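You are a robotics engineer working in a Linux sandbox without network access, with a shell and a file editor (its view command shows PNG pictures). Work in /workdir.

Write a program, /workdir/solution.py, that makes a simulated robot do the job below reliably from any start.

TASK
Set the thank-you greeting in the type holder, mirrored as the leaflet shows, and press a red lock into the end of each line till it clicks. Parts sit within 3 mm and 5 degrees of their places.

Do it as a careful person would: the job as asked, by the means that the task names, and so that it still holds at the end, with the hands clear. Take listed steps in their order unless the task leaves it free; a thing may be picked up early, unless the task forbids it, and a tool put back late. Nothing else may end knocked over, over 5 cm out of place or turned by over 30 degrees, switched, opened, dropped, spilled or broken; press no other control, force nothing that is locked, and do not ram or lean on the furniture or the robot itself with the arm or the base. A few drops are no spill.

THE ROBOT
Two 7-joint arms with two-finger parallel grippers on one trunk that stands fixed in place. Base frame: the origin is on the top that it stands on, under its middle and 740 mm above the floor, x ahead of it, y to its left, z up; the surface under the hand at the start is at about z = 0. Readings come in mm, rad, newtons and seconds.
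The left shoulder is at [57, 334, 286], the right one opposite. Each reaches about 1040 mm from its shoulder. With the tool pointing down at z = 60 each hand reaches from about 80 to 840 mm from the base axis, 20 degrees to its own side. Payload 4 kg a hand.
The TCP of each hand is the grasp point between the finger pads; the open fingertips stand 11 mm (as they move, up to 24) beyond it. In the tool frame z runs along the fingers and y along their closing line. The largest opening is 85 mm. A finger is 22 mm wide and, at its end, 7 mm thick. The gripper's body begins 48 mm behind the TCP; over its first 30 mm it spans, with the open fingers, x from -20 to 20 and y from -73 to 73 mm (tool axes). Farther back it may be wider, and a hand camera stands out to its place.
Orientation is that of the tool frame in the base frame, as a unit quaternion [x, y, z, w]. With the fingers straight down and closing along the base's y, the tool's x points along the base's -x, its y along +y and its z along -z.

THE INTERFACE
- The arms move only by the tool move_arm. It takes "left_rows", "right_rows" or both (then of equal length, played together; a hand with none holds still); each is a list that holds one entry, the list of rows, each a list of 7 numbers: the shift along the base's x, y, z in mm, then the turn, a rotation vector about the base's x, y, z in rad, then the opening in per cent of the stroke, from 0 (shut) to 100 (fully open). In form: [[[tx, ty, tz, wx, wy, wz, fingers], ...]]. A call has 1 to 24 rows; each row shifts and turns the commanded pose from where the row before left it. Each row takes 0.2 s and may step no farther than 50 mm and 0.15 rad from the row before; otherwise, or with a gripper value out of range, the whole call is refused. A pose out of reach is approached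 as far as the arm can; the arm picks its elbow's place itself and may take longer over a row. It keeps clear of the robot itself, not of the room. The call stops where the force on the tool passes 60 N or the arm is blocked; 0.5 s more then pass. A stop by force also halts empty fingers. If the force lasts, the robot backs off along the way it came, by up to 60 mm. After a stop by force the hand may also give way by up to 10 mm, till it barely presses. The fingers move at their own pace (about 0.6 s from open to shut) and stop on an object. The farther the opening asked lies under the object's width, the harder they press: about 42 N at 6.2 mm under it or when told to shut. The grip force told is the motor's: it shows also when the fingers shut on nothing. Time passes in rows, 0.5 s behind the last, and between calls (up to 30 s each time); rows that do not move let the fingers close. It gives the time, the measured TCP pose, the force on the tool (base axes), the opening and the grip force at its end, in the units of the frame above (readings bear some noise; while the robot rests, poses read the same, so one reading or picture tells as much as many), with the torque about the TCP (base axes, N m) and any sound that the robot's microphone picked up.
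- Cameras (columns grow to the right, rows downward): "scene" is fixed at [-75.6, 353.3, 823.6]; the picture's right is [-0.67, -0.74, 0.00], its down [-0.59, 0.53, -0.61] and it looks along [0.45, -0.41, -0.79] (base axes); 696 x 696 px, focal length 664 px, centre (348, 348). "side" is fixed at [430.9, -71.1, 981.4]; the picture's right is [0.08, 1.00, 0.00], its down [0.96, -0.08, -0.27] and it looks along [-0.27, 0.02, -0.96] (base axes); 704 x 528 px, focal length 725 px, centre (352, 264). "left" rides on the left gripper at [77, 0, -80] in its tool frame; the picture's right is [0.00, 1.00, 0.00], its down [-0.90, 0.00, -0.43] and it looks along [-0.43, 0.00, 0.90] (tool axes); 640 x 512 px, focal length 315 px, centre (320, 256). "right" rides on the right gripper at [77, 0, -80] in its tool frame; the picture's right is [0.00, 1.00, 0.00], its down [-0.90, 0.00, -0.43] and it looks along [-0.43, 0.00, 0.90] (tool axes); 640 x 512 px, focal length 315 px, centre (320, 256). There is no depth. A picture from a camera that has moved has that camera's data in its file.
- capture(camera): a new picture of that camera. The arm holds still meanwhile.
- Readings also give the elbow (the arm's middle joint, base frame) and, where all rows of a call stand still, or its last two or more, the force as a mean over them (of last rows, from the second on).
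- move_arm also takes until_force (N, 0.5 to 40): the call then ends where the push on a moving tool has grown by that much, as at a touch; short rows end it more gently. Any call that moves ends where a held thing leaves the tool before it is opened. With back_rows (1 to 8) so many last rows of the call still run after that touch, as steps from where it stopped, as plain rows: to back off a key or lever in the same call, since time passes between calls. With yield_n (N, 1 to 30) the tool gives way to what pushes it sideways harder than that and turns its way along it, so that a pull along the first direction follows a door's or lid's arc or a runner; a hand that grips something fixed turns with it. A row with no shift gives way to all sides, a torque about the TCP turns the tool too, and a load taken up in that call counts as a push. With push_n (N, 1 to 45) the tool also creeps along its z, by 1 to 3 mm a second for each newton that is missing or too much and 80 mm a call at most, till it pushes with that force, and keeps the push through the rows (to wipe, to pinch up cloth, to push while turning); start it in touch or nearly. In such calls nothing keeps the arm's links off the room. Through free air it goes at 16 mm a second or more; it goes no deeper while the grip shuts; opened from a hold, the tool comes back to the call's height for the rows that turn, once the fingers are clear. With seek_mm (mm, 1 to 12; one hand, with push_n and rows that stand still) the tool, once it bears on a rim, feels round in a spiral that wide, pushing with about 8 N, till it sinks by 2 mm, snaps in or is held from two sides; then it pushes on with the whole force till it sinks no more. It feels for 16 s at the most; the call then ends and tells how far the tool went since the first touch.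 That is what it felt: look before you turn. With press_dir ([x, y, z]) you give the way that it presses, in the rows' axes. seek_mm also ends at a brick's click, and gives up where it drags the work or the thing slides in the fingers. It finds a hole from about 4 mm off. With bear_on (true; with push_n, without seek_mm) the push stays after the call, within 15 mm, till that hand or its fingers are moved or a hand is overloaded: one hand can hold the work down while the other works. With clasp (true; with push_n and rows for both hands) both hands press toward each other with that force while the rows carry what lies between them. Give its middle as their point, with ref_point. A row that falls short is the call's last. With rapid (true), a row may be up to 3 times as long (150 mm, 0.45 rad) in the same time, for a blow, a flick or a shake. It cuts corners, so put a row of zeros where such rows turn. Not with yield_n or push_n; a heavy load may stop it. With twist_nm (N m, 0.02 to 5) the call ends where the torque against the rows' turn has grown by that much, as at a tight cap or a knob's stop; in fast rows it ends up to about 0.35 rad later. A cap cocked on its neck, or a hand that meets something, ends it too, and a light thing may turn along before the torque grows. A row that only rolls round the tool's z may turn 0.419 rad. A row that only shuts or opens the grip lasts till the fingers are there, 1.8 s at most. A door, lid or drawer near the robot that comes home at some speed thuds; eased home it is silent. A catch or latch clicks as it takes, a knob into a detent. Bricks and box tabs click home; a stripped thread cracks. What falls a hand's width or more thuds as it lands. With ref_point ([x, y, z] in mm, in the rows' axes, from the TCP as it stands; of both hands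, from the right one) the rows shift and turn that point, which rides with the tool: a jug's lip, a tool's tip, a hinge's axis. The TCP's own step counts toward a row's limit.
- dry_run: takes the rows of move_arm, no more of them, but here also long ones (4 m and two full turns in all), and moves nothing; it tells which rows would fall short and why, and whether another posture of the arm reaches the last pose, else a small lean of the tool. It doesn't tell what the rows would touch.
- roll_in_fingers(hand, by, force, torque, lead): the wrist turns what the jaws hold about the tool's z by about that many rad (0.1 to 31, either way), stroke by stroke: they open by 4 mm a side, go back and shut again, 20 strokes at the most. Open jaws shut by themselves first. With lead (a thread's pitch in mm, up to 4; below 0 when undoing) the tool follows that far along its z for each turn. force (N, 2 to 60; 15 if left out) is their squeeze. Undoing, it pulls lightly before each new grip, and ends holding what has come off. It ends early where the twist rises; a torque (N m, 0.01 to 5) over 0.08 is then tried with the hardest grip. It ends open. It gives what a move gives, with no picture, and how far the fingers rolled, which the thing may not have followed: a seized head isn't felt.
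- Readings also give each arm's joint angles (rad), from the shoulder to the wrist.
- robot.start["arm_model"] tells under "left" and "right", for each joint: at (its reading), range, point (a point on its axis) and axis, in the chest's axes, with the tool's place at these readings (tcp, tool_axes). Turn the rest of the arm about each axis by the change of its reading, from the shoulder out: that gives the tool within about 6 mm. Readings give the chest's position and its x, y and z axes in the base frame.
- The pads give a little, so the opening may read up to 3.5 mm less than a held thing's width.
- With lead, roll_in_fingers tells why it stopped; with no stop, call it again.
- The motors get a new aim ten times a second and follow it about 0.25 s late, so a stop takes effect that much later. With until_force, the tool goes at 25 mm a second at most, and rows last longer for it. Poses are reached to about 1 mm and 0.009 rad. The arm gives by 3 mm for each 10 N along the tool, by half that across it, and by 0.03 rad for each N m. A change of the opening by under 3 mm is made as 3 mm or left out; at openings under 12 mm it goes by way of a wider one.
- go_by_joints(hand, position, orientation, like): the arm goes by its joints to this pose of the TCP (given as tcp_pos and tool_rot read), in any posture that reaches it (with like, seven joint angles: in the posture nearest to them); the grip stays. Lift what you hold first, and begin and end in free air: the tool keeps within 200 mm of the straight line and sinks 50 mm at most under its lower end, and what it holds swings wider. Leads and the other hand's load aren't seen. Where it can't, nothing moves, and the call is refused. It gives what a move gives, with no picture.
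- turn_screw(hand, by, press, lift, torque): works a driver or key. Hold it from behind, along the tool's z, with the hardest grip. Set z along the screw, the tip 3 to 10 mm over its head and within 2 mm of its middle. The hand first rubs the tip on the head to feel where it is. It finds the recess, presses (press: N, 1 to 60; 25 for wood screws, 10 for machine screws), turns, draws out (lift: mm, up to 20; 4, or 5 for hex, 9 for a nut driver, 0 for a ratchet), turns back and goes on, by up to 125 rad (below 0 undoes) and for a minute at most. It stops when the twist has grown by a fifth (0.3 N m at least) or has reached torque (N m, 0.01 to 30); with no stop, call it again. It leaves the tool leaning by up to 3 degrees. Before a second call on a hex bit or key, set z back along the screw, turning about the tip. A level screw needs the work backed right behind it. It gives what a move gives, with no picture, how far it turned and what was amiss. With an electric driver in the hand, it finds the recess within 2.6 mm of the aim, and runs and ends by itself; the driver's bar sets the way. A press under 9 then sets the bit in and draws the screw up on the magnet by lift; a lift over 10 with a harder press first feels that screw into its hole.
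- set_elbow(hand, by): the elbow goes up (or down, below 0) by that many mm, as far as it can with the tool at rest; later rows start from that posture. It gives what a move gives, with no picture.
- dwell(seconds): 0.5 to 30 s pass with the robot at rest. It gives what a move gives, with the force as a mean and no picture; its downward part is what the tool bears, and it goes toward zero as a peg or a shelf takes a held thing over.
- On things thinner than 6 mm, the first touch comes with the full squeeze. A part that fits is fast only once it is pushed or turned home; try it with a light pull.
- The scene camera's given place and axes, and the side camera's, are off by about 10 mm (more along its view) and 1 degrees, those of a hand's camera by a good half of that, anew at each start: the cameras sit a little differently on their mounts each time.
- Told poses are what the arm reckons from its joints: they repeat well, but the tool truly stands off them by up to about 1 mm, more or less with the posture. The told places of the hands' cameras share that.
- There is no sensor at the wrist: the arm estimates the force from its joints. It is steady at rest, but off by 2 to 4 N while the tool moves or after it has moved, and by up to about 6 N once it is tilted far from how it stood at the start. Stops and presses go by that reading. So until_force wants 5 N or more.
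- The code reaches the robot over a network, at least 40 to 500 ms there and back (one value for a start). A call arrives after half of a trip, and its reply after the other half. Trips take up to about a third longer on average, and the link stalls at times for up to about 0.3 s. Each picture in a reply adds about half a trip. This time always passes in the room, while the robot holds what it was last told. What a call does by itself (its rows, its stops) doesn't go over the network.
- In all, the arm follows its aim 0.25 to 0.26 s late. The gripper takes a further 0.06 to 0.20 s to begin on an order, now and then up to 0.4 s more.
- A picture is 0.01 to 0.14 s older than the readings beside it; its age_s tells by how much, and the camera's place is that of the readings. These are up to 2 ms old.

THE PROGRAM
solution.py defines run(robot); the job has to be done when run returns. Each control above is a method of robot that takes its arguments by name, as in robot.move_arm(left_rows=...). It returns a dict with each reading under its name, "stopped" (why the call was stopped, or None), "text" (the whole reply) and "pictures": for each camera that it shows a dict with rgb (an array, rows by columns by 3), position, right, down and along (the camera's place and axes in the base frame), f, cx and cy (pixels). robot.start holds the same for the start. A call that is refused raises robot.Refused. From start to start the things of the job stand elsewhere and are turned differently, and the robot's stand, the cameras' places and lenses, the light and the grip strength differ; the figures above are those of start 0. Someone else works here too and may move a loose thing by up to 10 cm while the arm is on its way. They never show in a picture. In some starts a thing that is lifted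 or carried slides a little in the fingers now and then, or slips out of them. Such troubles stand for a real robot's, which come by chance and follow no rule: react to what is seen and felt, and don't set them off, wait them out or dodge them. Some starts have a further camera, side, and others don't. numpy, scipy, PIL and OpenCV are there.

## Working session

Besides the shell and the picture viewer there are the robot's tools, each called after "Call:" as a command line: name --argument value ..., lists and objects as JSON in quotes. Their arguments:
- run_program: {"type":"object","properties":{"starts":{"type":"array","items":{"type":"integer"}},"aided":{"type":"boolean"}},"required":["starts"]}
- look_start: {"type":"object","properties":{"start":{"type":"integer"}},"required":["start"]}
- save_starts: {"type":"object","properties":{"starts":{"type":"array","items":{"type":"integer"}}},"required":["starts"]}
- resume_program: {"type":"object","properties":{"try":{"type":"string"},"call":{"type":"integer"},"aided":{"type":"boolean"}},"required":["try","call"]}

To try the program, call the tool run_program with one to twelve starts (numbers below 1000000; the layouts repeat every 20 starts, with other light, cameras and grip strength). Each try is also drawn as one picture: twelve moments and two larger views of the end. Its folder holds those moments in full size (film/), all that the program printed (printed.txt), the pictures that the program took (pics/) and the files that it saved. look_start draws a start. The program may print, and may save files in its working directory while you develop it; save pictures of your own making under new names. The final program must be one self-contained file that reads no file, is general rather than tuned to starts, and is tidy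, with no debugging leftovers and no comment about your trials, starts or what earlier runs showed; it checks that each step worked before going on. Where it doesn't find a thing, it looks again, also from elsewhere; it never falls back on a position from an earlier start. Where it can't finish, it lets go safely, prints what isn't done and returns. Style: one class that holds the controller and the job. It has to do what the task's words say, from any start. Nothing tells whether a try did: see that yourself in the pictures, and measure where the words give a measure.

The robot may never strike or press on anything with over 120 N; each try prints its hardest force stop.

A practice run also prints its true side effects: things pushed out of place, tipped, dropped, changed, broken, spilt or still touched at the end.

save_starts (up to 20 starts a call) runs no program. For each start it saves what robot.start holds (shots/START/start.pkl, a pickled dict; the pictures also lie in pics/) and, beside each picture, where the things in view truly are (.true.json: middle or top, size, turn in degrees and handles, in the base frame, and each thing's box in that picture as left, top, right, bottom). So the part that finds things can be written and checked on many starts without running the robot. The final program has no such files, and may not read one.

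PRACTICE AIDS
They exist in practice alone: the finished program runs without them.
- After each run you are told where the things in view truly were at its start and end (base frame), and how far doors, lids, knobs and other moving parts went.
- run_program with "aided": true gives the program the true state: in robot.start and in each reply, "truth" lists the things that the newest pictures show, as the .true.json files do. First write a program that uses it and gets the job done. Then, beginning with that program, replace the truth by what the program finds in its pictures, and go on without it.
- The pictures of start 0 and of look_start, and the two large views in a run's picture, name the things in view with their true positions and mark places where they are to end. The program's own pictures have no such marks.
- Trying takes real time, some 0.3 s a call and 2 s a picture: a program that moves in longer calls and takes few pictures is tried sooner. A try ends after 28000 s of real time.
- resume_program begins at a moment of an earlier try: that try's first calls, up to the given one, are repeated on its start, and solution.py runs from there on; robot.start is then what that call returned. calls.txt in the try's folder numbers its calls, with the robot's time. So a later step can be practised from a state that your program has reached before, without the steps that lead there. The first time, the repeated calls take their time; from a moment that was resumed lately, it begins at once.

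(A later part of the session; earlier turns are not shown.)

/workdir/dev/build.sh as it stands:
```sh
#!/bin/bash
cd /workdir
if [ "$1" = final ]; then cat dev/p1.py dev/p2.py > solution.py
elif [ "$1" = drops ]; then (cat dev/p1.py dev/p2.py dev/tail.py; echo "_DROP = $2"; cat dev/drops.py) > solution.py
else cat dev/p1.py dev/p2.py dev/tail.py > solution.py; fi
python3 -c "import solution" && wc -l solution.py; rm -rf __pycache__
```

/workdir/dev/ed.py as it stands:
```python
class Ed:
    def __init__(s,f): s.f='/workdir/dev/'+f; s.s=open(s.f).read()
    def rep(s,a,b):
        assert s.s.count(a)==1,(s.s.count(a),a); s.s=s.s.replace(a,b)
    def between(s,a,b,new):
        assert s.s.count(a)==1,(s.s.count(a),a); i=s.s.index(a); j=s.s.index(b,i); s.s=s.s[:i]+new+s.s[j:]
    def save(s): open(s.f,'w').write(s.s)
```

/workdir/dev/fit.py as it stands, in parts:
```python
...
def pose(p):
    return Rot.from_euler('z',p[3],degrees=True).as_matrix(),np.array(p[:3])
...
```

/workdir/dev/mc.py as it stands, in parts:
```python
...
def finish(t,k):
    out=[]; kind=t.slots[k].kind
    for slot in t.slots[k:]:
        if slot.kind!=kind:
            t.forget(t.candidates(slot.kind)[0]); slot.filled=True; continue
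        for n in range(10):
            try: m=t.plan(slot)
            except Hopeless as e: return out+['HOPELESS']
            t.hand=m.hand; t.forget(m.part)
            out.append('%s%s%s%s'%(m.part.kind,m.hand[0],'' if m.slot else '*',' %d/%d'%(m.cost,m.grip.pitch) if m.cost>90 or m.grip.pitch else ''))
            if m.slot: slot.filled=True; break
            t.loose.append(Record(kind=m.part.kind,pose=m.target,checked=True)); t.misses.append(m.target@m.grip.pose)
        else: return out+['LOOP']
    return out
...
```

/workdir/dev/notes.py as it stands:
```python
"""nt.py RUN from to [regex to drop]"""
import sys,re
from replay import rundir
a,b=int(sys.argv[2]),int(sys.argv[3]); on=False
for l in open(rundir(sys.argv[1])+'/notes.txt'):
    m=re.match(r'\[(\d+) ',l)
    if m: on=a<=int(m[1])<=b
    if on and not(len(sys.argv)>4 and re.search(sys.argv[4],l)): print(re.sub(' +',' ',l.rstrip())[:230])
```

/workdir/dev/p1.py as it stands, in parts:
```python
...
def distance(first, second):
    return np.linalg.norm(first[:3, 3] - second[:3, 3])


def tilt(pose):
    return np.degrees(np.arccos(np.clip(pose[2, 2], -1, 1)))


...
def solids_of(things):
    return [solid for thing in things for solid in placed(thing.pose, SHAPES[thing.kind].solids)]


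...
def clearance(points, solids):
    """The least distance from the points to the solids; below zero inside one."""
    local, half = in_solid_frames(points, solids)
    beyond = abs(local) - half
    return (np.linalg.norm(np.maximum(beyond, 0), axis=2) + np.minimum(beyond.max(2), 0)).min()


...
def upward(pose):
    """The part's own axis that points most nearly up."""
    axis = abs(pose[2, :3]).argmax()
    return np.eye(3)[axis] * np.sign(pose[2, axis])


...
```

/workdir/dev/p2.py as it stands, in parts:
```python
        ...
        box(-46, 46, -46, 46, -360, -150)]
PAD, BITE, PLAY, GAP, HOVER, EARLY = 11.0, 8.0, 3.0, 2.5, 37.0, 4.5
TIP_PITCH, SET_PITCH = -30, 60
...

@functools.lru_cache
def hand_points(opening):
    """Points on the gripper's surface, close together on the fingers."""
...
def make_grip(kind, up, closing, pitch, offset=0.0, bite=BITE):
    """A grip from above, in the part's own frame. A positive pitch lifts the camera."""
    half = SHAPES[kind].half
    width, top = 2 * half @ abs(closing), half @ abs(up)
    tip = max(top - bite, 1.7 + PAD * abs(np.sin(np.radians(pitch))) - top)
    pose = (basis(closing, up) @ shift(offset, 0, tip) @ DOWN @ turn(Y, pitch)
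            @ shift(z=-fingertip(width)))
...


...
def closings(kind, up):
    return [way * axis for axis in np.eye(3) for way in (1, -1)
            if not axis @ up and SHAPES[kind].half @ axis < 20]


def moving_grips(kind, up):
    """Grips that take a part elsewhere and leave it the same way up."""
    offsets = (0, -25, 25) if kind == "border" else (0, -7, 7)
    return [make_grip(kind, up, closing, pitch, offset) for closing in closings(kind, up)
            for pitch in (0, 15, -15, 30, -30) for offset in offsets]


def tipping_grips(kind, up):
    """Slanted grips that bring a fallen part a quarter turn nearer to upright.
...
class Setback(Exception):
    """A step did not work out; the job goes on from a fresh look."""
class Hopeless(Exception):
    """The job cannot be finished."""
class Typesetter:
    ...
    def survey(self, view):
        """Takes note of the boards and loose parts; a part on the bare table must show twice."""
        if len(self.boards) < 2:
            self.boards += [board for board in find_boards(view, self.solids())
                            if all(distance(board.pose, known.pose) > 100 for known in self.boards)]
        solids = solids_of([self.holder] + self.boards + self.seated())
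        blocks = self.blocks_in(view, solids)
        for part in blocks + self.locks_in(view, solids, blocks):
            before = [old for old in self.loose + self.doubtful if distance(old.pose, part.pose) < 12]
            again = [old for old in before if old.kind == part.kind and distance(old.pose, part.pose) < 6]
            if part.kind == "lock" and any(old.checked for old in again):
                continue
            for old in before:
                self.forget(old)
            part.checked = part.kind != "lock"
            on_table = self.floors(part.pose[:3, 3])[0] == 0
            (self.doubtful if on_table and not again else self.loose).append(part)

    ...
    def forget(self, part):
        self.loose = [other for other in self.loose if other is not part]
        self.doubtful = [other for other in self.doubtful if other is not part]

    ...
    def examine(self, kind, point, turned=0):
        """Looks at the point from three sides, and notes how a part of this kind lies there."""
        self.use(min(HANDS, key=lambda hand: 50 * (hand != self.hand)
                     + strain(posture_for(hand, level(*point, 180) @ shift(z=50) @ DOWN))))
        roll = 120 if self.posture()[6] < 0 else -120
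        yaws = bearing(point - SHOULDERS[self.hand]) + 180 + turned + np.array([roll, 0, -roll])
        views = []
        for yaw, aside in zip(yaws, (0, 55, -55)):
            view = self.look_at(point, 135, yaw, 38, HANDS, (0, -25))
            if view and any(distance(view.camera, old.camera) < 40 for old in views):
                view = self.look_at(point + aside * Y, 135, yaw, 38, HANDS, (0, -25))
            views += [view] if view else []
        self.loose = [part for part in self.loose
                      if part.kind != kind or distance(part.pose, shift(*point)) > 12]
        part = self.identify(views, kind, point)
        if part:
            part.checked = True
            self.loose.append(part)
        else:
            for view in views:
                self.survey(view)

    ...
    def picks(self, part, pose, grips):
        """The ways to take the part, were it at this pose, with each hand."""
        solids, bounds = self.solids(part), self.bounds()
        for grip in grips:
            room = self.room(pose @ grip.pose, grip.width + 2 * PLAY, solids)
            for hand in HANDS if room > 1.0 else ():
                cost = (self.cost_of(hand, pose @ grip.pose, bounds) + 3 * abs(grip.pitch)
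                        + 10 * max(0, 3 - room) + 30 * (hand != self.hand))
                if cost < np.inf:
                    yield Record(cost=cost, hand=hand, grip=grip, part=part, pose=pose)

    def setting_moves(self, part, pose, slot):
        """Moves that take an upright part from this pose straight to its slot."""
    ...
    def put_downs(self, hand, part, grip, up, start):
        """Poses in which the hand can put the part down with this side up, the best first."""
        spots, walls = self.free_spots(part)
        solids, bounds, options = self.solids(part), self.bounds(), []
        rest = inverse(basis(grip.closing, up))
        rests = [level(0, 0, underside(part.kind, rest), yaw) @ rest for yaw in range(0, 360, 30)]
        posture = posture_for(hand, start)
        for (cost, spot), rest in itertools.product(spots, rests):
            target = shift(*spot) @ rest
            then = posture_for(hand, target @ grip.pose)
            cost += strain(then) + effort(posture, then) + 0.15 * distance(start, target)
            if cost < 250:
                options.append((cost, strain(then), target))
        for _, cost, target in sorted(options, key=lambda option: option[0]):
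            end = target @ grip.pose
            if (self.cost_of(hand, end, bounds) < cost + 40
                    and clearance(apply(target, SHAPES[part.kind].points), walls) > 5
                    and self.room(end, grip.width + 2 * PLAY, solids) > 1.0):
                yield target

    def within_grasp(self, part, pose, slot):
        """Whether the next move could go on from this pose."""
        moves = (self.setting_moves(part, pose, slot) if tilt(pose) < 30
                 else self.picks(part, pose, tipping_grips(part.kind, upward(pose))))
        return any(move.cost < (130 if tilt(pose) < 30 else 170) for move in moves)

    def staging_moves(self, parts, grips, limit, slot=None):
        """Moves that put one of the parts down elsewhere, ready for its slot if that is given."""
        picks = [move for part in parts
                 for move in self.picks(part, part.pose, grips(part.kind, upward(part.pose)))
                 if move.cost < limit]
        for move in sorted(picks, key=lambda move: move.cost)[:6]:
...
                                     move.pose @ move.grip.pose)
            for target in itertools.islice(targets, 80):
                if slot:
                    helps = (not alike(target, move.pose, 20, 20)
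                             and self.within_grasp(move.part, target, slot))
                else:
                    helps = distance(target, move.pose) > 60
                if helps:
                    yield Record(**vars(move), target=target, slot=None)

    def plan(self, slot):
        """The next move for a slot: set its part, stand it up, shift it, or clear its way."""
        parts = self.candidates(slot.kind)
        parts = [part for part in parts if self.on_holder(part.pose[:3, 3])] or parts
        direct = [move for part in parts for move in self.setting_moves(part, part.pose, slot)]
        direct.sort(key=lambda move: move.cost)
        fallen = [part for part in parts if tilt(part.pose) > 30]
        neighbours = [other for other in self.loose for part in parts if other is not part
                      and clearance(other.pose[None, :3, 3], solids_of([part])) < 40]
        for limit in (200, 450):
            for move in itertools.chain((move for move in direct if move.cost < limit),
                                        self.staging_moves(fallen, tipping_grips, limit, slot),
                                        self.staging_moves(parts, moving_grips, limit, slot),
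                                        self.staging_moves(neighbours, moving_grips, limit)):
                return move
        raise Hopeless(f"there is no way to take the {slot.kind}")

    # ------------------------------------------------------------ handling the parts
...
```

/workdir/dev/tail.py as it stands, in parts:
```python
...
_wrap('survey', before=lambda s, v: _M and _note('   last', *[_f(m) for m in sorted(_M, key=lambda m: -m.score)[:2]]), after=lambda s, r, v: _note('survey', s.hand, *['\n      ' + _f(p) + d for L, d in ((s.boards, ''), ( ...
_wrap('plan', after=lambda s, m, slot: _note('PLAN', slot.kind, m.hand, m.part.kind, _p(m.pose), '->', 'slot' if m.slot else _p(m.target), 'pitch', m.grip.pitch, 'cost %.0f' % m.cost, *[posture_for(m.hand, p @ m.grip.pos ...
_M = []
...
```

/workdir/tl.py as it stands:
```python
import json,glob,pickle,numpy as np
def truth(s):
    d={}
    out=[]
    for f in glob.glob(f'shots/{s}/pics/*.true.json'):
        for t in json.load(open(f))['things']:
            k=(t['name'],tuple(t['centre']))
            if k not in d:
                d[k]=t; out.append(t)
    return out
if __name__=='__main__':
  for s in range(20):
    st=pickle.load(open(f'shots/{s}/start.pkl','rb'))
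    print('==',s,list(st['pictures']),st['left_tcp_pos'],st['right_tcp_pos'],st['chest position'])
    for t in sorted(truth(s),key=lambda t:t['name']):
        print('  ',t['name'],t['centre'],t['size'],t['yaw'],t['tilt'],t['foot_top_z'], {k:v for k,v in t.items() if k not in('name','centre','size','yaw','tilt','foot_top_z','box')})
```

```bash
cd /workdir/dev; python3 - <<'E'
from ed import Ed
e=Ed('p2.py')
e.rep('''    return Record(pose=pose, width=width, closing=closing, up=up, then_up=up, pitch=pitch)''','''    return Record(pose=pose, width=width, closing=closing, up=up, then_up=up,
                  cost=3 * abs(pitch) + 60 * (bite == NIBBLE))''')
e.rep('PAD, BITE, PLAY, GAP, HOVER, EARLY = 11.0, 8.0, 3.0, 2.5, 37.0, 4.5','PAD, BITE, NIBBLE, PLAY, GAP, HOVER, EARLY = 11.0, 8.0, 4.0, 3.0, 2.5, 37.0, 4.5')
e.rep('''    return [make_grip(kind, up, closing, pitch, offset) for closing in closings(kind, up)
            for pitch in (0, 15, -15, 30, -30) for offset in offsets]''','''    return [make_grip(kind, up, *how) for how in itertools.product(
        closings(kind, up), (0, 15, -15, 30, -30), offsets, (BITE, NIBBLE))]''')
e.rep('bounds) + 3 * abs(grip.pitch)','bounds) + grip.cost')
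e.rep('for yaw in range(0, 360, 30)]','for yaw in range(0, 360, 15)]')
e.between('    def within_grasp(','    def staging_moves(','''    def within_grasp(self, part, pose, slot):
        """Whether the next move could go on from this pose."""
        if tilt(pose) < 30:
            return any(move.cost < 130 for move in self.setting_moves(part, pose, slot))
        return any(True for move in self.picks(part, pose, tipping_grips(part.kind, upward(pose)))
                   if move.cost < 170 for _ in self.targets_of(move))

    def targets_of(self, move):
        return self.put_downs(move.hand, move.part, move.grip, move.grip.then_up,
                              move.pose @ move.grip.pose)

''')
e.rep('''        for move in sorted(picks, key=lambda move: move.cost)[:6]:
            targets = self.put_downs(move.hand, move.part, move.grip, move.grip.then_up,
                                     move.pose @ move.grip.pose)
            for target in itertools.islice(targets, 80):
''','''        best = {}
        for move in sorted(picks, key=lambda move: move.cost):
            best.setdefault((id(move.part), move.hand, *move.grip.closing), move)
        for move in best.values():
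            for target in itertools.islice(self.targets_of(move), 120):
''')
e.rep('''        raise Hopeless(f"there is no way to take the {slot.kind}")
''','''        for part in parts + neighbours:
            self.forget(part)
        self.misses.clear()
        raise Setback(f"there seems to be no way to take the {slot.kind}")
''')
e.rep('''            before = [old for old in self.loose + self.doubtful if distance(old.pose, part.pose) < 12]
            again = [old for old in before if old.kind == part.kind and distance(old.pose, part.pose) < 6]
''','''            before = [old for old in self.loose + self.doubtful if overlap(old, part)]
            again = [old for old in before
                     if old.kind == part.kind and distance(old.pose, part.pose) < 6]
''')
e.rep('''        if part:
            part.checked = True
            self.loose.append(part)
''','''        if part:
            part.checked = True
            self.loose = [old for old in self.loose if not overlap(old, part)] + [part]
''')
e.rep('''@functools.lru_cache
def hand_points''','''def overlap(first, second):
    """Whether two parts are too close together to both be there."""
    return any(clearance(one.pose[None, :3, 3], solids_of([other])) < 5
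               for one, other in ((first, second), (second, first)))


@functools.lru_cache
def hand_points''')
e.save()
e=Ed('tail.py'); e.rep("'pitch', m.grip.pitch","'gripcost', m.grip.cost"); e.save()
E
sed -i 's/m.grip.pitch/m.grip.cost/g' mc.py plansim.py
export OMP_NUM_THREADS=1 OPENBLAS_NUM_THREADS=1; (timeout 560 python3 mc.py "range(0,150)" > /tmp/a.txt & timeout 560 python3 mc.py "range(150,300)" > /tmp/b.txt; wait); cat /tmp/a.txt /tmp/b.txt | cut -c1-220
```

```text
0 of 150 []
266 A (203.4 -161.6 12.6 y-167.7 t180.0) up[ 0  0 -1] floor[0.0] near[(63, 'heart'), (117, 'border')] ['Al*', 'Al*', 'Al*', 'Al*', 'Al*', 'Al*', 'Al*', 'Al*', 'Al*', 'Al*', 'LOOP'] 86sTraceback (most recent call last):
  File "/workdir/dev/mc.py", line 50, in <module>
    t0=time.time(); out=finish(t,k)
                        ~~~~~~^^^^^
  File "/workdir/dev/mc.py", line 37, in finish
    try: m=t.plan(slot)
           ~~~~~~^^^^^^
  File "/workdir/solution.py", line 1480, in plan
    self.set_fingers(0)
    ~~~~~~~~~~~~~~~~^^^
sol.Setback: there seems to be no way to take the border
```

```bash
cd /workdir/dev; python3 - <<'E'
from ed import Ed
e=Ed('p2.py')
e.rep('''                                        self.staging_moves(fallen, tipping_grips, limit, slot),
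''','''                                        self.staging_moves(fallen, tipping_grips, limit, slot),
                                        self.staging_moves(fallen, tipping_grips, limit),
''')
e.save()
E
sed -i 's/except Hopeless as e/except Setback as e/' mc.py plansim.py
export OMP_NUM_THREADS=1 OPENBLAS_NUM_THREADS=1; (timeout 570 python3 mc.py "range(250,430)" > /tmp/a.txt & timeout 570 python3 mc.py "range(430,610)" > /tmp/b.txt; wait); cat /tmp/a.txt /tmp/b.txt | cut -c1-220
```

```text
283 border (124.6 -341.1 12.6 y77.1 t180.0) up[ 0  0 -1] floor[0.0] near[(187, 'A'), (188, 'N')] ['HOPELESS'] 0s
1 of 180 [283]
0 of 180 []
```

```bash
cd /workdir/dev; python3 plansim.py | grep -c HOPELESS; cd ..; dev/build.sh drops 0.35
```

```text
0
1835 solution.py
```

Call:
run_program --starts '[5,8,9,13,14,16]' --aided true

```text
start 5: the program ran to its end; ended at 1093 s after 517 calls; force stops 0; side effects: none; picture: runs/017_start5/film.png
truly, at the start (base frame, mm): type holder middle [261.0, -73.0, 7.0], turned 168.0 degrees; letter t block middle [280.0, 209.0, 18.0], turned -160.0 degrees; letter h block middle [335.0, -260.0, 18.0], turned 97.0 degrees; letter a block middle [337.0, -342.0, 18.0], turned -90.0 degrees; letter n block middle [285.0, 98.0, 18.0], turned -90.0 degrees; letter k block middle [345.0, 245.0, 18.0], turned 13.0 degrees; heart type block middle [236.0, 221.0, 18.0], turned 160.0 degrees; letter y block middle [317.0, -212.0, 18.0], turned 24.0 degrees; letter o block middle [337.0, 76.0, 18.0], turned -76.0 degrees; letter u block middle [334.0, 135.0, 18.0], turned -109.0 degrees; heart type block middle [278.0, -321.0, 18.0], turned 70.0 degrees; wavy border stamp middle [233.0, -280.0, 18.0], turned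 -90.0 degrees; line lock middle [195.0, 322.0, 7.0], turned 104.0 degrees; line lock middle [324.0, 198.0, 13.0], turned -62.0 degrees; line lock middle [222.0, 117.0, 13.0], turned -46.0 degrees; type holder leaflet middle [518.0, -91.0, 133.0], turned -98.0 degrees
truly, at the end (base frame, mm): type holder middle [261.0, -73.0, 7.0], turned 168.0 degrees; letter t block middle [193.0, -101.0, 18.0], turned 170.0 degrees; letter h block middle [221.0, -107.0, 18.0], turned 169.0 degrees; letter a block middle [248.0, -112.0, 18.0], turned 168.0 degrees; letter n block middle [275.0, -118.0, 18.0], turned 168.0 degrees; letter k block middle [299.0, -124.0, 18.0], turned 168.0 degrees; heart type block middle [304.0, -83.0, 18.0], turned 168.0 degrees; letter y block middle [226.0, -66.0, 18.0], turned 168.0 degrees; letter o block middle [253.0, -72.0, 18.0], turned 168.0 degrees; letter u block middle [280.0, -78.0, 18.0], turned 168.0 degrees; heart type block middle [201.0, -61.0, 18.0], turned 168.0 degrees; wavy border stamp middle [153.0, -191.0, 17.0], turned 172.0 degrees; line lock middle [195.0, 322.0, 7.0], turned 104.0 degrees; line lock middle [324.0, 197.0, 13.0], turned -63.0 degrees; line lock middle [222.0, 117.0, 13.0], turned -47.0 degrees
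[121] Trying again: dropped on purpose.
[199] Trying again: dropped on purpose.
[248] Trying again: dropped on purpose.
[293] Trying again: dropped on purpose.
[402] Trying again: dropped on purpose.
[478] Trying again: dropped on purpose.
[499] Trying again: there seems to be no way to take the H.
[502] Trying again: there seems to be no way to take the H.
[504] Trying again: there seems to be no way to take the H.
[506] Trying again: there seems to be no way to take the H.
[508] Trying again: there seems to be no way to take the H.
[510] Trying again: there seems to be no way to take the H.
[512] Trying again: there seems to be no way to take the H.
[512] Giving up: advance failed 8 times.
[517] Not done: H, A, N, K, border, lock, lock, lock.
cpu 84 s, sim 1093 s, calls 518

start 8: the program ran to its end; ended at 1573 s after 805 calls; force stops 0; side effects: none; picture: runs/017_start8/film.png
truly, at the start (base frame, mm): type holder middle [313.0, -10.0, 7.0], turned 177.0 degrees; letter t block middle [285.0, 272.0, 18.0], turned -90.0 degrees; letter h block middle [283.0, -269.0, 18.0], turned 94.0 degrees; letter a block middle [329.0, -295.0, 18.0], turned -96.0 degrees; letter n block middle [390.0, 95.0, 12.0], turned -36.0 degrees; letter k block middle [346.0, 281.0, 18.0], turned -52.0 degrees; heart type block middle [337.0, 148.0, 18.0], turned -90.0 degrees; letter y block middle [332.0, -151.0, 18.0], turned 154.0 degrees; letter o block middle [337.0, 210.0, 18.0], turned -90.0 degrees; letter u block middle [285.0, 210.0, 18.0], turned -90.0 degrees; heart type block middle [337.0, -213.0, 18.0], turned 160.0 degrees; wavy border stamp middle [231.0, -223.0, 18.0], turned -96.0 degrees; line lock middle [233.0, 272.0, 16.0],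 turned -90.0 degrees; line lock middle [233.0, 210.0, 16.0], turned -90.0 degrees; line lock middle [233.0, 130.0, 13.0], turned -19.0 degrees; type holder leaflet middle [543.0, -46.0, 133.0], turned -93.0 degrees
truly, at the end (base frame, mm): type holder middle [312.0, -10.0, 7.0], turned 177.0 degrees; letter t block middle [249.0, -48.0, 18.0], turned 177.0 degrees; letter h block middle [274.0, -49.0, 18.0], turned -3.0 degrees; letter a block middle [302.0, -51.0, 18.0], turned 177.0 degrees; letter n block middle [329.0, -52.0, 18.0], turned -3.0 degrees; letter k block middle [354.0, -54.0, 18.0], turned 177.0 degrees; heart type block middle [357.0, -13.0, 18.0], turned 177.0 degrees; letter y block middle [278.0, -8.0, 18.0], turned 177.0 degrees; letter o block middle [305.0, -9.0, 18.0], turned 177.0 degrees; letter u block middle [332.0, -12.0, 18.0], turned 177.0 degrees; heart type block middle [252.0, -6.0, 18.0], turned 177.0 degrees; wavy border stamp middle [307.0, 32.0, 18.0], turned 177.0 degrees; line lock middle [377.0, -14.0, 16.0], turned -3.0 degrees; line lock middle [375.0, -55.0, 16.0], turned -3.0 degrees; line lock middle [380.0, 27.0, 16.0], turned -4.0 degrees
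[59] Trying again: dropped on purpose.
[103] Trying again: the T lies otherwise than it seemed.
[175] Trying again: dropped on purpose.
[222] Trying again: the H lies otherwise than it seemed.
[277] Trying again: dropped on purpose.
[500] Trying again: dropped on purpose.
[590] Trying again: dropped on purpose.
[659] Trying again: dropped on purpose.
[805] The greeting is set and locked.
cpu 81 s, sim 1573 s, calls 806

start 9: the program ran to its end; ended at 2281 s after 992 calls; force stops 0; side effects: none; picture: runs/017_start9/film.png
truly, at the start (base frame, mm): type holder middle [182.0, -61.0, 7.0], turned -65.0 degrees; letter t block middle [235.0, 222.0, 18.0], turned -90.0 degrees; letter h block middle [247.0, -204.0, 18.0], turned 93.0 degrees; letter a block middle [298.0, -219.0, 18.0], turned 89.0 degrees; letter n block middle [235.0, 98.0, 18.0], turned -90.0 degrees; letter k block middle [287.0, 222.0, 18.0], turned -90.0 degrees; heart type block middle [299.0, 95.0, 18.0], turned 120.0 degrees; letter y block middle [257.0, -277.0, 18.0], turned 61.0 degrees; letter o block middle [291.0, 147.0, 18.0], turned 54.0 degrees; letter u block middle [235.0, 160.0, 18.0], turned -90.0 degrees; heart type block middle [231.0, -349.0, 18.0], turned 52.0 degrees; wavy border stamp middle [183.0, -280.0, 18.0], turned -90.0 degrees; line lock middle [191.0, 241.0, 13.0], turned 127.0 degrees; line lock middle [190.0, 185.0, 13.0], turned -179.0 degrees; line lock middle [173.0, 102.0, 13.0], turned 180.0 degrees; type holder leaflet middle [509.0, -157.0, 133.0], turned -89.0 degrees
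truly, at the end (base frame, mm): type holder middle [182.0, -61.0, 7.0], turned -65.0 degrees; letter t block middle [245.0, -98.0, 18.0], turned -65.0 degrees; letter h block middle [235.0, -76.0, 18.0], turned 115.0 degrees; letter a block middle [223.0, -51.0, 18.0], turned -65.0 degrees; letter n block middle [212.0, -26.0, 18.0], turned -65.0 degrees; letter k block middle [201.0, -3.0, 18.0], turned -65.0 degrees; heart type block middle [163.0, -19.0, 18.0], turned -65.0 degrees; letter y block middle [196.0, -91.0, 18.0], turned -64.0 degrees; letter o block middle [185.0, -66.0, 18.0], turned 115.0 degrees; letter u block middle [173.0, -42.0, 18.0], turned -65.0 degrees; heart type block middle [207.0, -114.0, 18.0], turned -64.0 degrees; wavy border stamp middle [148.0, -85.0, 18.0], turned -65.0 degrees; line lock middle [118.0, -19.0, 16.0], turned -65.0 degrees; line lock middle [155.0, -2.0, 16.0], turned -65.0 degrees; line lock middle [192.0, 15.0, 16.0], turned -65.0 degrees
[58] Trying again: dropped on purpose.
[111] Trying again: the T lies otherwise than it seemed.
[198] Trying again: dropped on purpose.
[338] Trying again: dropped on purpose.
[417] Trying again: dropped on purpose.
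[485] Trying again: dropped on purpose.
[524] Trying again: the border is not where it was.
[532] Trying again: the hand did not get where it was sent.
[618] Trying again: dropped on purpose.
[658] Trying again: the border lies otherwise than it seemed.
[826] Trying again: dropped on purpose.
[992] The greeting is set and locked.
cpu 131 s, sim 2281 s, calls 993

start 13: the program ran to its end; ended at 1476 s after 679 calls; force stops 0; side effects: none; picture: runs/017_start13/film.png
truly, at the start (base frame, mm): type holder middle [268.0, -14.0, 7.0], turned -88.0 degrees; letter t block middle [285.0, 272.0, 18.0], turned -90.0 degrees; letter h block middle [279.0, -282.0, 18.0], turned -7.0 degrees; letter a block middle [337.0, -292.0, 18.0], turned -90.0 degrees; letter n block middle [285.0, 148.0, 18.0], turned -90.0 degrees; letter k block middle [326.0, 279.0, 18.0], turned -75.0 degrees; heart type block middle [342.0, 140.0, 18.0], turned 44.0 degrees; letter y block middle [289.0, -152.0, 18.0], turned 146.0 degrees; letter o block middle [348.0, 207.0, 18.0], turned -159.0 degrees; letter u block middle [285.0, 210.0, 18.0], turned -90.0 degrees; heart type block middle [337.0, -230.0, 18.0], turned -90.0 degrees; wavy border stamp middle [233.0, -230.0, 18.0], turned -90.0 degrees; line lock middle [224.0, 360.0, 7.0], turned -108.0 degrees; line lock middle [220.0, 266.0, 13.0], turned 91.0 degrees; line lock middle [233.0, 148.0, 16.0], turned -90.0 degrees; type holder leaflet middle [535.0, 59.0, 133.0], turned -77.0 degrees
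truly, at the end (base frame, mm): type holder middle [269.0, -14.0, 7.0], turned -89.0 degrees; letter t block middle [311.0, -74.0, 18.0], turned -89.0 degrees; letter h block middle [311.0, -49.0, 18.0], turned 91.0 degrees; letter a block middle [310.0, -22.0, 18.0], turned -89.0 degrees; letter n block middle [310.0, 5.0, 18.0], turned -89.0 degrees; letter k block middle [309.0, 31.0, 18.0], turned -89.0 degrees; heart type block middle [160.0, 56.0, 12.0], turned -120.0 degrees; letter y block middle [269.0, -49.0, 18.0], turned -89.0 degrees; letter o block middle [269.0, -22.0, 18.0], turned -89.0 degrees; letter u block middle [268.0, 17.0, 18.0], turned -91.0 degrees; heart type block middle [270.0, -75.0, 18.0], turned -89.0 degrees; wavy border stamp middle [289.0, 206.0, 19.0], turned -75.0 degrees; line lock middle [224.0, 360.0, 7.0], turned -108.0 degrees; line lock middle [220.0, 267.0, 13.0], turned 65.0 degrees; line lock middle [233.0, 149.0, 16.0], turned -90.0 degrees
[74] Trying again: dropped on purpose.
[155] Trying again: the H is not where it was.
[171] Trying again: dropped on purpose.
[206] Trying again: the H lies otherwise than it seemed.
[311] Trying again: dropped on purpose.
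[468] Trying again: dropped on purpose.
[493] Trying again: dropped on purpose.
[540] Trying again: the border is not where it was.
[658] Trying again: there seems to be no way to take the U.
[662] Trying again: there seems to be no way to take the U.
[664] Trying again: there seems to be no way to take the U.
[666] Trying again: there seems to be no way to take the U.
[668] Trying again: there seems to be no way to take the U.
[670] Trying again: there seems to be no way to take the U.
[672] Trying again: there seems to be no way to take the U.
[674] Trying again: there seems to be no way to take the U.
[674] Giving up: advance failed 8 times.
[679] Not done: U, heart, border, lock, lock, lock.
cpu 107 s, sim 1476 s, calls 680

start 14: the program ran to its end; ended at 1544 s after 809 calls; force stops 0; side effects: none; picture: runs/017_start14/film.png
truly, at the start (base frame, mm): type holder middle [277.0, -65.0, 7.0], turned -96.0 degrees; letter t block middle [287.0, 225.0, 18.0], turned -91.0 degrees; letter h block middle [288.0, -277.0, 18.0], turned -89.0 degrees; letter a block middle [310.0, -340.0, 18.0], turned 164.0 degrees; letter n block middle [235.0, 189.0, 18.0], turned -43.0 degrees; letter k block middle [339.0, 224.0, 18.0], turned -91.0 degrees; heart type block middle [289.0, 110.0, 18.0], turned -80.0 degrees; letter y block middle [339.0, -214.0, 18.0], turned -89.0 degrees; letter o block middle [351.0, 179.0, 18.0], turned 102.0 degrees; letter u block middle [287.0, 163.0, 18.0], turned -91.0 degrees; heart type block middle [351.0, -289.0, 18.0], turned -42.0 degrees; wavy border stamp middle [236.0, -277.0, 18.0], turned -89.0 degrees; line lock middle [246.0, 236.0, 13.0], turned 32.0 degrees; line lock middle [244.0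, 135.0, 13.0], turned -121.0 degrees; line lock middle [234.0, 101.0, 16.0], turned -91.0 degrees; type holder leaflet middle [559.0, -114.0, 133.0], turned -91.0 degrees
truly, at the end (base frame, mm): type holder middle [278.0, -65.0, 7.0], turned -96.0 degrees; letter t block middle [312.0, -130.0, 18.0], turned -96.0 degrees; letter h block middle [315.0, -105.0, 18.0], turned -96.0 degrees; letter a block middle [318.0, -77.0, 18.0], turned -96.0 degrees; letter n block middle [321.0, -51.0, 18.0], turned -96.0 degrees; letter k block middle [323.0, -25.0, 18.0], turned -96.0 degrees; heart type block middle [282.0, -21.0, 18.0], turned -95.0 degrees; letter y block middle [274.0, -100.0, 18.0], turned -96.0 degrees; letter o block middle [277.0, -73.0, 18.0], turned 84.0 degrees; letter u block middle [280.0, -46.0, 18.0], turned -96.0 degrees; heart type block middle [272.0, -125.0, 18.0], turned -96.0 degrees; wavy border stamp middle [236.0, -69.0, 18.0], turned -96.0 degrees; line lock middle [243.0, 4.0, 16.0], turned -96.0 degrees; line lock middle [284.0, 0.0, 16.0], turned -95.0 degrees; line lock middle [325.0, -5.0, 16.0], turned 84.0 degrees
[71] Trying again: the H is not where it was.
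[87] Trying again: dropped on purpose.
[193] Trying again: dropped on purpose.
[274] Trying again: dropped on purpose.
[388] Trying again: the heart lies otherwise than it seemed.
[433] Trying again: dropped on purpose.
[530] Trying again: dropped on purpose.
[548] Trying again: dropped on purpose.
[677] Trying again: dropped on purpose.
[809] The greeting is set and locked.
cpu 86 s, sim 1544 s, calls 810

start 16: the program ran to its end; ended at 1352 s after 681 calls; force stops 0; side effects: none; picture: runs/017_start16/film.png
truly, at the start (base frame, mm): type holder middle [210.0, 55.0, 7.0], turned -174.0 degrees; letter t block middle [285.0, 322.0, 18.0], turned -90.0 degrees; letter h block middle [294.0, -173.0, 18.0], turned -91.0 degrees; letter a block middle [356.0, -246.0, 18.0], turned 180.0 degrees; letter n block middle [285.0, 198.0, 18.0], turned -90.0 degrees; letter k block middle [337.0, 322.0, 18.0], turned -90.0 degrees; heart type block middle [337.0, 198.0, 18.0], turned -90.0 degrees; letter y block middle [308.0, -91.0, 18.0], turned 54.0 degrees; letter o block middle [337.0, 260.0, 18.0], turned -90.0 degrees; letter u block middle [285.0, 260.0, 18.0], turned -90.0 degrees; heart type block middle [291.0, -232.0, 18.0], turned -148.0 degrees; wavy border stamp middle [242.0, -172.0, 18.0], turned -91.0 degrees; line lock middle [233.0, 322.0, 16.0], turned -90.0 degrees; line lock middle [227.0, 238.0, 13.0], turned 149.0 degrees; line lock middle [233.0, 198.0, 16.0], turned -90.0 degrees; type holder leaflet middle [557.0, -66.0, 133.0], turned -83.0 degrees
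truly, at the end (base frame, mm): type holder middle [210.0, 56.0, 7.0], turned -173.0 degrees; letter t block middle [155.0, 8.0, 18.0], turned -173.0 degrees; letter h block middle [180.0, 10.0, 18.0], turned 7.0 degrees; letter a block middle [207.0, 14.0, 18.0], turned -174.0 degrees; letter n block middle [234.0, 17.0, 18.0], turned 7.0 degrees; letter k block middle [259.0, 19.0, 18.0], turned -173.0 degrees; heart type block middle [150.0, 49.0, 18.0], turned -173.0 degrees; letter y block middle [176.0, 52.0, 18.0], turned -173.0 degrees; letter o block middle [203.0, 54.0, 18.0], turned -173.0 degrees; letter u block middle [230.0, 58.0, 18.0], turned -173.0 degrees; heart type block middle [255.0, 60.0, 18.0], turned -173.0 degrees; wavy border stamp middle [198.0, 95.0, 18.0], turned -173.0 degrees; line lock middle [275.0, 63.0, 16.0], turned -173.0 degrees; line lock middle [270.0, 104.0, 16.0], turned 7.0 degrees; line lock middle [280.0, 22.0, 16.0], turned -173.0 degrees
[80] Trying again: dropped on purpose.
[136] Trying again: dropped on purpose.
[211] Trying again: dropped on purpose.
[299] Trying again: dropped on purpose.
[408] Trying again: dropped on purpose.
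[445] Trying again: dropped on purpose.
[464] Trying again: dropped on purpose.
[681] The greeting is set and locked.
cpu 67 s, sim 1352 s, calls 682
```

```bash
cd /workdir; python3 dev/notes.py 17.13 490 662 "fingers|last|lower|holder True|held" | cut -c1-250 | head -90; python3 dev/notes.py 17.5 476 502 "fingers|last" | cut -c1-250 | head -50
```

```text
[490 1014s] DROP border (190.1 -29.8 98.5 y-96.4 t149.7)
[493 1018s] PRINT Trying again: dropped on purpose.
[500 1040s] survey left
 lock(233.4 149.7 16.0 y90.6 t0.1) s0.68 o0.68 l1.00
[500 1040s] search border
[502 1043s] survey left
 lock(233.3 149.7 16.0 y91.0 t0.1) s0.65 o0.76 l1.00
[502 1043s] examine border [157. -22. 18.]
[509 1062s] => border(157.7 -22.1 13.0 y-97.0 t89.9) s0.66 o0.71 l0.62 | border(157.7 -22.1 13.0 y-97.0 t89.9) s0.66 o0.71 l0.62 up[0, 1, 0] lean0 border(157.9 -22.2 13.5 y-97.1 t168.1) s0.39 o0.56 l0.68 up[0, 0, -1] lean12 TRUE w
[509 1062s] inspect ['T', 'H', 'A', 'N', 'K', 'heart', 'Y', 'O', 'U', 'heart'] min 1.17
[509 1062s] PLAN border right border (157.7 -22.1 13.0 y-97.0 t89.9) -> (300.0 155.1 70.5 y15.0 t90.0) gripcost 90 cost 120 [-3, 70, -4] [-82, -57, 18]
[520 1094s] confirm border (157.7 -22.1 13.0 y-97.0 t89.9)
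[520 1094s] -> border(157.9 -19.4 13.9 y-97.0 t90.0) s0.77 o0.85 l0.70 border(157.9 -19.4 13.9 y83.0 t90.0) s0.77 o0.85 l0.70 H
[534 1119s] PLAN border right border (300.4 155.3 70.5 y15.4 t90.0) -> (300.0 235.1 16.3 y105.0 t0.0) gripcost 90 cost 90 [-45, 40, -81] [-74, -58, 8]
[540 1130s] confirm border (300.4 155.3 70.5 y15.4 t90.0)
[540 1130s] survey right
 lock(220.6 267.1 13.0 y64.9 t90.0) s0.67 o0.76 l1.00
[540 1130s] PRINT Trying again: the border is not where it was.
[550 1157s] survey right
 lock(233.2 149.6 16.0 y90.4 t0.1) s0.69 o0.81 l1.00
[550 1157s] search border
[552 1162s] survey right
 lock(223.1 360.4 7.0 y-107.8 t90.0) s0.78 o0.80 l1.00
 lock(220.4 267.1 13.0 y64.7 t90.0) s0.88 o0.85 l1.00
 lock(233.3 149.2 16.0 y-90.9 t0.0) s0.89 o0.88 l1.00
[552 1162s] examine border [289. 209. 18.]
[558 1180s] => border(289.8 206.3 19.3 y-74.8 t90.4) s0.74 o0.88 l0.63 | border(289.8 206.3 19.4 y-74.8 t90.8) s0.74 o0.89 l0.63 up[0, 1, 0] lean1 border(290.2 205.8 20.1 y-74.8 t167.9) s0.33 o0.69 l0.65 up[0, 0, -1] lean12 TRUE w
[558 1180s] inspect ['T', 'H', 'A', 'N', 'K', 'heart', 'Y'] min 1.26
[558 1180s] search O
[560 1202s] survey right
 heart(267.6 46.4 16.4 y-88.4 t0.0) s0.72 o0.74 l0.93
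 U(268.2 16.5 16.4 y-90.4 t0.0) s0.64 o0.64 l0.88
 lock(223.3 360.5 7.0 y-107.4 t90.0) s0.79 o0.80 l1.00
 lock(220.6 267.1 13.0 y64.4 t90.0) s0.87 o0.84 l1.00
 lock(233.5 149.2 16.0 y89.2 t0.0) s0.88 o0.88 l1.00
[560 1202s] examine O [270. -14. 18.]
[567 1221s] => None | O(268.4 -13.0 17.2 y-11.5 t116.0) s0.37 o0.33 l0.68 up[-1, 0, 0] lean26 O(268.3 -13.3 17.8 y-4.9 t148.0) s0.29 o0.39 l0.60 up[0, 0, -1] lean32 TRUE letter o block [271.0, -13.0, 23.0] y-97.0 t61 [6.0, 40.0]
[567 1221s] survey right
 heart(266.5 47.2 16.4 y-88.0 t0.1) s0.69 o0.72 l0.88
[567 1221s] survey right
 heart(267.1 46.0 16.4 y-88.4 t0.0) s0.80 o0.82 l0.92
 U(267.6 16.2 16.3 y-90.7 t0.0) s0.79 o0.75 l0.87
 lock(233.2 148.8 16.0 y-90.4 t0.1) s0.72 o0.76 l1.00
[567 1221s] survey right
 U(268.5 16.8 16.5 y-90.8 t0.0) s0.72 o0.70 l0.86
[570 1232s] survey right
 heart(267.8 46.0 16.4 y-88.2 t0.0) s0.82 o0.85 l0.92
 U(268.2 16.1 16.4 y-90.5 t0.0) s0.68 o0.74 l0.92
 lock(220.6 267.0 13.0 y63.7 t90.0) s0.83 o0.80 l1.00
 lock(233.7 148.8 16.0 y89.8 t0.0) s0.92 o0.91 l1.00
[570 1232s] examine O [270. -14. 18.]
[577 1268s] => O(270.6 -12.3 22.2 y82.4 t61.1) s0.69 o0.76 l0.69 | O(270.6 -12.3 22.2 y82.4 t61.1) s0.69 o0.76 l0.69 up[0, 1, 0] lean29 O(269.2 -13.2 22.6 y-92.6 t112.7) s0.36 o0.44 l0.65 up[0, 1, 0] lean23 TRUE letter o block [27
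[577 1268s] PLAN O right O (270.6 -12.3 22.2 y82.4 t61.1) -> (280.0 -184.9 19.0 y-90.0 t90.0) gripcost 0 cost 0 [-65, 32, 61] [0, 14, 125]
[582 1280s] confirm O (270.6 -12.3 22.2 y82.4 t61.1)
[582 1280s] -> O(270.3 -12.0 22.3 y83.1 t62.1) s0.64 o0.70 l0.70 O(270.3 -12.0 22.3 y-96.9 t62.1) s0.64 o0.70 l0.70 H [-1.88, 1.85, 22.14, 7.74, 89.47, 147.91]
[596 1314s] survey right
 U(267.7 16.9 16.3 y-90.6 t0.0) s0.87 o0.82 l0.91
 heart(267.2 46.4 16.3 y-88.2 t0.0) s0.68 o0.72 l0.93
 lock(233.1 149.8 14.9 y90.6 t173.8) s0.60 o0.77 l1.00
[596 1314s] inspect ['T', 'H', 'A', 'N', 'K', 'heart', 'Y'] min 9
[596 1314s] PLAN O left O (280.1 -184.4 19.0 y-89.8 t90.0) -> (280.0 -184.9 16.3 y45.0 t0.0) gripcost 90 cost 120 [45, 45, 62] [-39, -68, -8]
[607 1338s] confirm O (280.1 -184.4 19.0 y-89.8 t90.0)
[607 1338s] -> O(280.1 -184.8 19.1 y-89.5 t90.0) s0.72 o0.80 l0.82 O(280.1 -184.8 19.1 y90.5 t90.0) s0.72 o0.80 l0.81 H
[624 1367s] PLAN O left O (281.0 -185.4 16.3 y-134.5 t0.0) -> slot gripcost 0 cost 12 [0, 49, 68] [1, 30, 28]
[632 1380s] confirm O (281.0 -185.4 16.3 y-134.5 t0.0)
[632 1380s] -> O(279.1 -184.8 16.5 y-135.0 t0.0) s0.81 o0.81 l0.93 H
[645 1399s] confirm O (268.6 -22.3 16.3 y-88.1 t0.1)
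[645 1399s] -> O(269.2 -21.9 16.8 y-88.7 t0.1) s0.89 o0.87 l0.88 O(269.2 -25.3 23.5 y-89.8 t0.1) s0.36 o0.42 l0.79 H [7.05, 0.27, 16.36, -0.24, 0.02, -0.31]
[645 1399s] PLAN U left heart (267.2 46.4 16.3 y-88.2 t0.0) -> (160.0 55.1 10.3 y-120.0 t0.0) gripcost 0 cost 0 [0, 23, -145] [0, 14, -129]
[648 1411s] confirm heart (267.2 46.4 16.3 y-88.2 t0.0)
[648 1411s] -> heart(267.4 46.4 16.7 y-87.9 t0.0) s0.75 o0.78 l0.92 heart(268.0 50.1 23.7 y-88.9 t0.0) s0.45 o0.47 l0.85 H [-61.28, 0.48, 16.23, -0.23, 0.0, 0.46]
[658 1425s] PRINT Trying again: there seems to be no way to take the U.
[662 1442s] survey left
 U(267.9 16.8 16.4 y-90.8 t0.0) s0.75 o0.73 l0.86
[662 1442s] inspect ['T', 'H', 'A', 'N', 'K', 'heart', 'Y', 'O'] min 9
[662 1442s] PRINT Trying again: there seems to be no way to take the U.
[478 979s] PRINT Trying again: dropped on purpose.
[486 997s] holder True holder(260.0 -73.6 0.1 y168.0 t0.1) s0.80 o0.81 l0.00
[489 1011s] holder True holder(260.4 -73.5 0.2 y168.1 t0.1) s0.84 o0.84 l0.00
[492 1020s] holder True holder(260.3 -73.8 0.3 y168.1 t0.1) s0.84 o0.85 l0.00
[492 1020s] survey left
 lock(221.2 117.0 13.0 y-46.7 t90.0) s0.71 o0.78 l1.00
[492 1020s] search border
[495 1030s] survey left
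 border(152.9 -190.9 16.3 y172.3 t5.1) s0.93 o0.95 l0.95 ?
[497 1036s] survey left
 border(153.0 -191.3 16.4 y172.3 t4.8) s0.95 o0.94 l0.77
[497 1036s] inspect ['T', 'heart', 'Y', 'O', 'U', 'heart'] min 9
[497 1036s] search H
[499 1042s] survey left
 border(152.5 -191.1 16.3 y172.3 t4.8) s0.94 o0.95 l0.95
 H(220.2 -106.9 16.6 y169.6 t0.1) s0.86 o0.86 l0.94
 A(247.6 -112.4 16.6 y167.9 t0.1) s0.72 o0.72 l0.91
 N(274.1 -118.5 16.6 y168.3 t0.0) s0.69 o0.66 l0.95
 K(298.9 -124.0 16.5 y167.6 t0.0) s0.63 o0.65 l0.93
[499 1042s] PRINT Trying again: there seems to be no way to take the H.
[502 1058s] holder True holder(260.0 -73.4 0.2 y168.0 t0.1) s0.78 o0.80 l0.00
[502 1058s] survey left
 H(220.2 -106.9 16.5 y169.3 t0.0) s0.74 o0.78 l0.97
 K(299.2 -123.9 16.4 y167.6 t0.0) s0.75 o0.78 l0.95
 A(247.7 -112.3 16.4 y168.3 t0.0) s0.83 o0.81 l0.91
 N(274.3 -118.5 16.5 y168.2 t0.0) s0.67 o0.70 l0.93
[502 1058s] inspect ['T', 'heart', 'Y', 'O', 'U', 'heart'] min 9
[502 1058s] PRINT Trying again: there seems to be no way to take the H.
```

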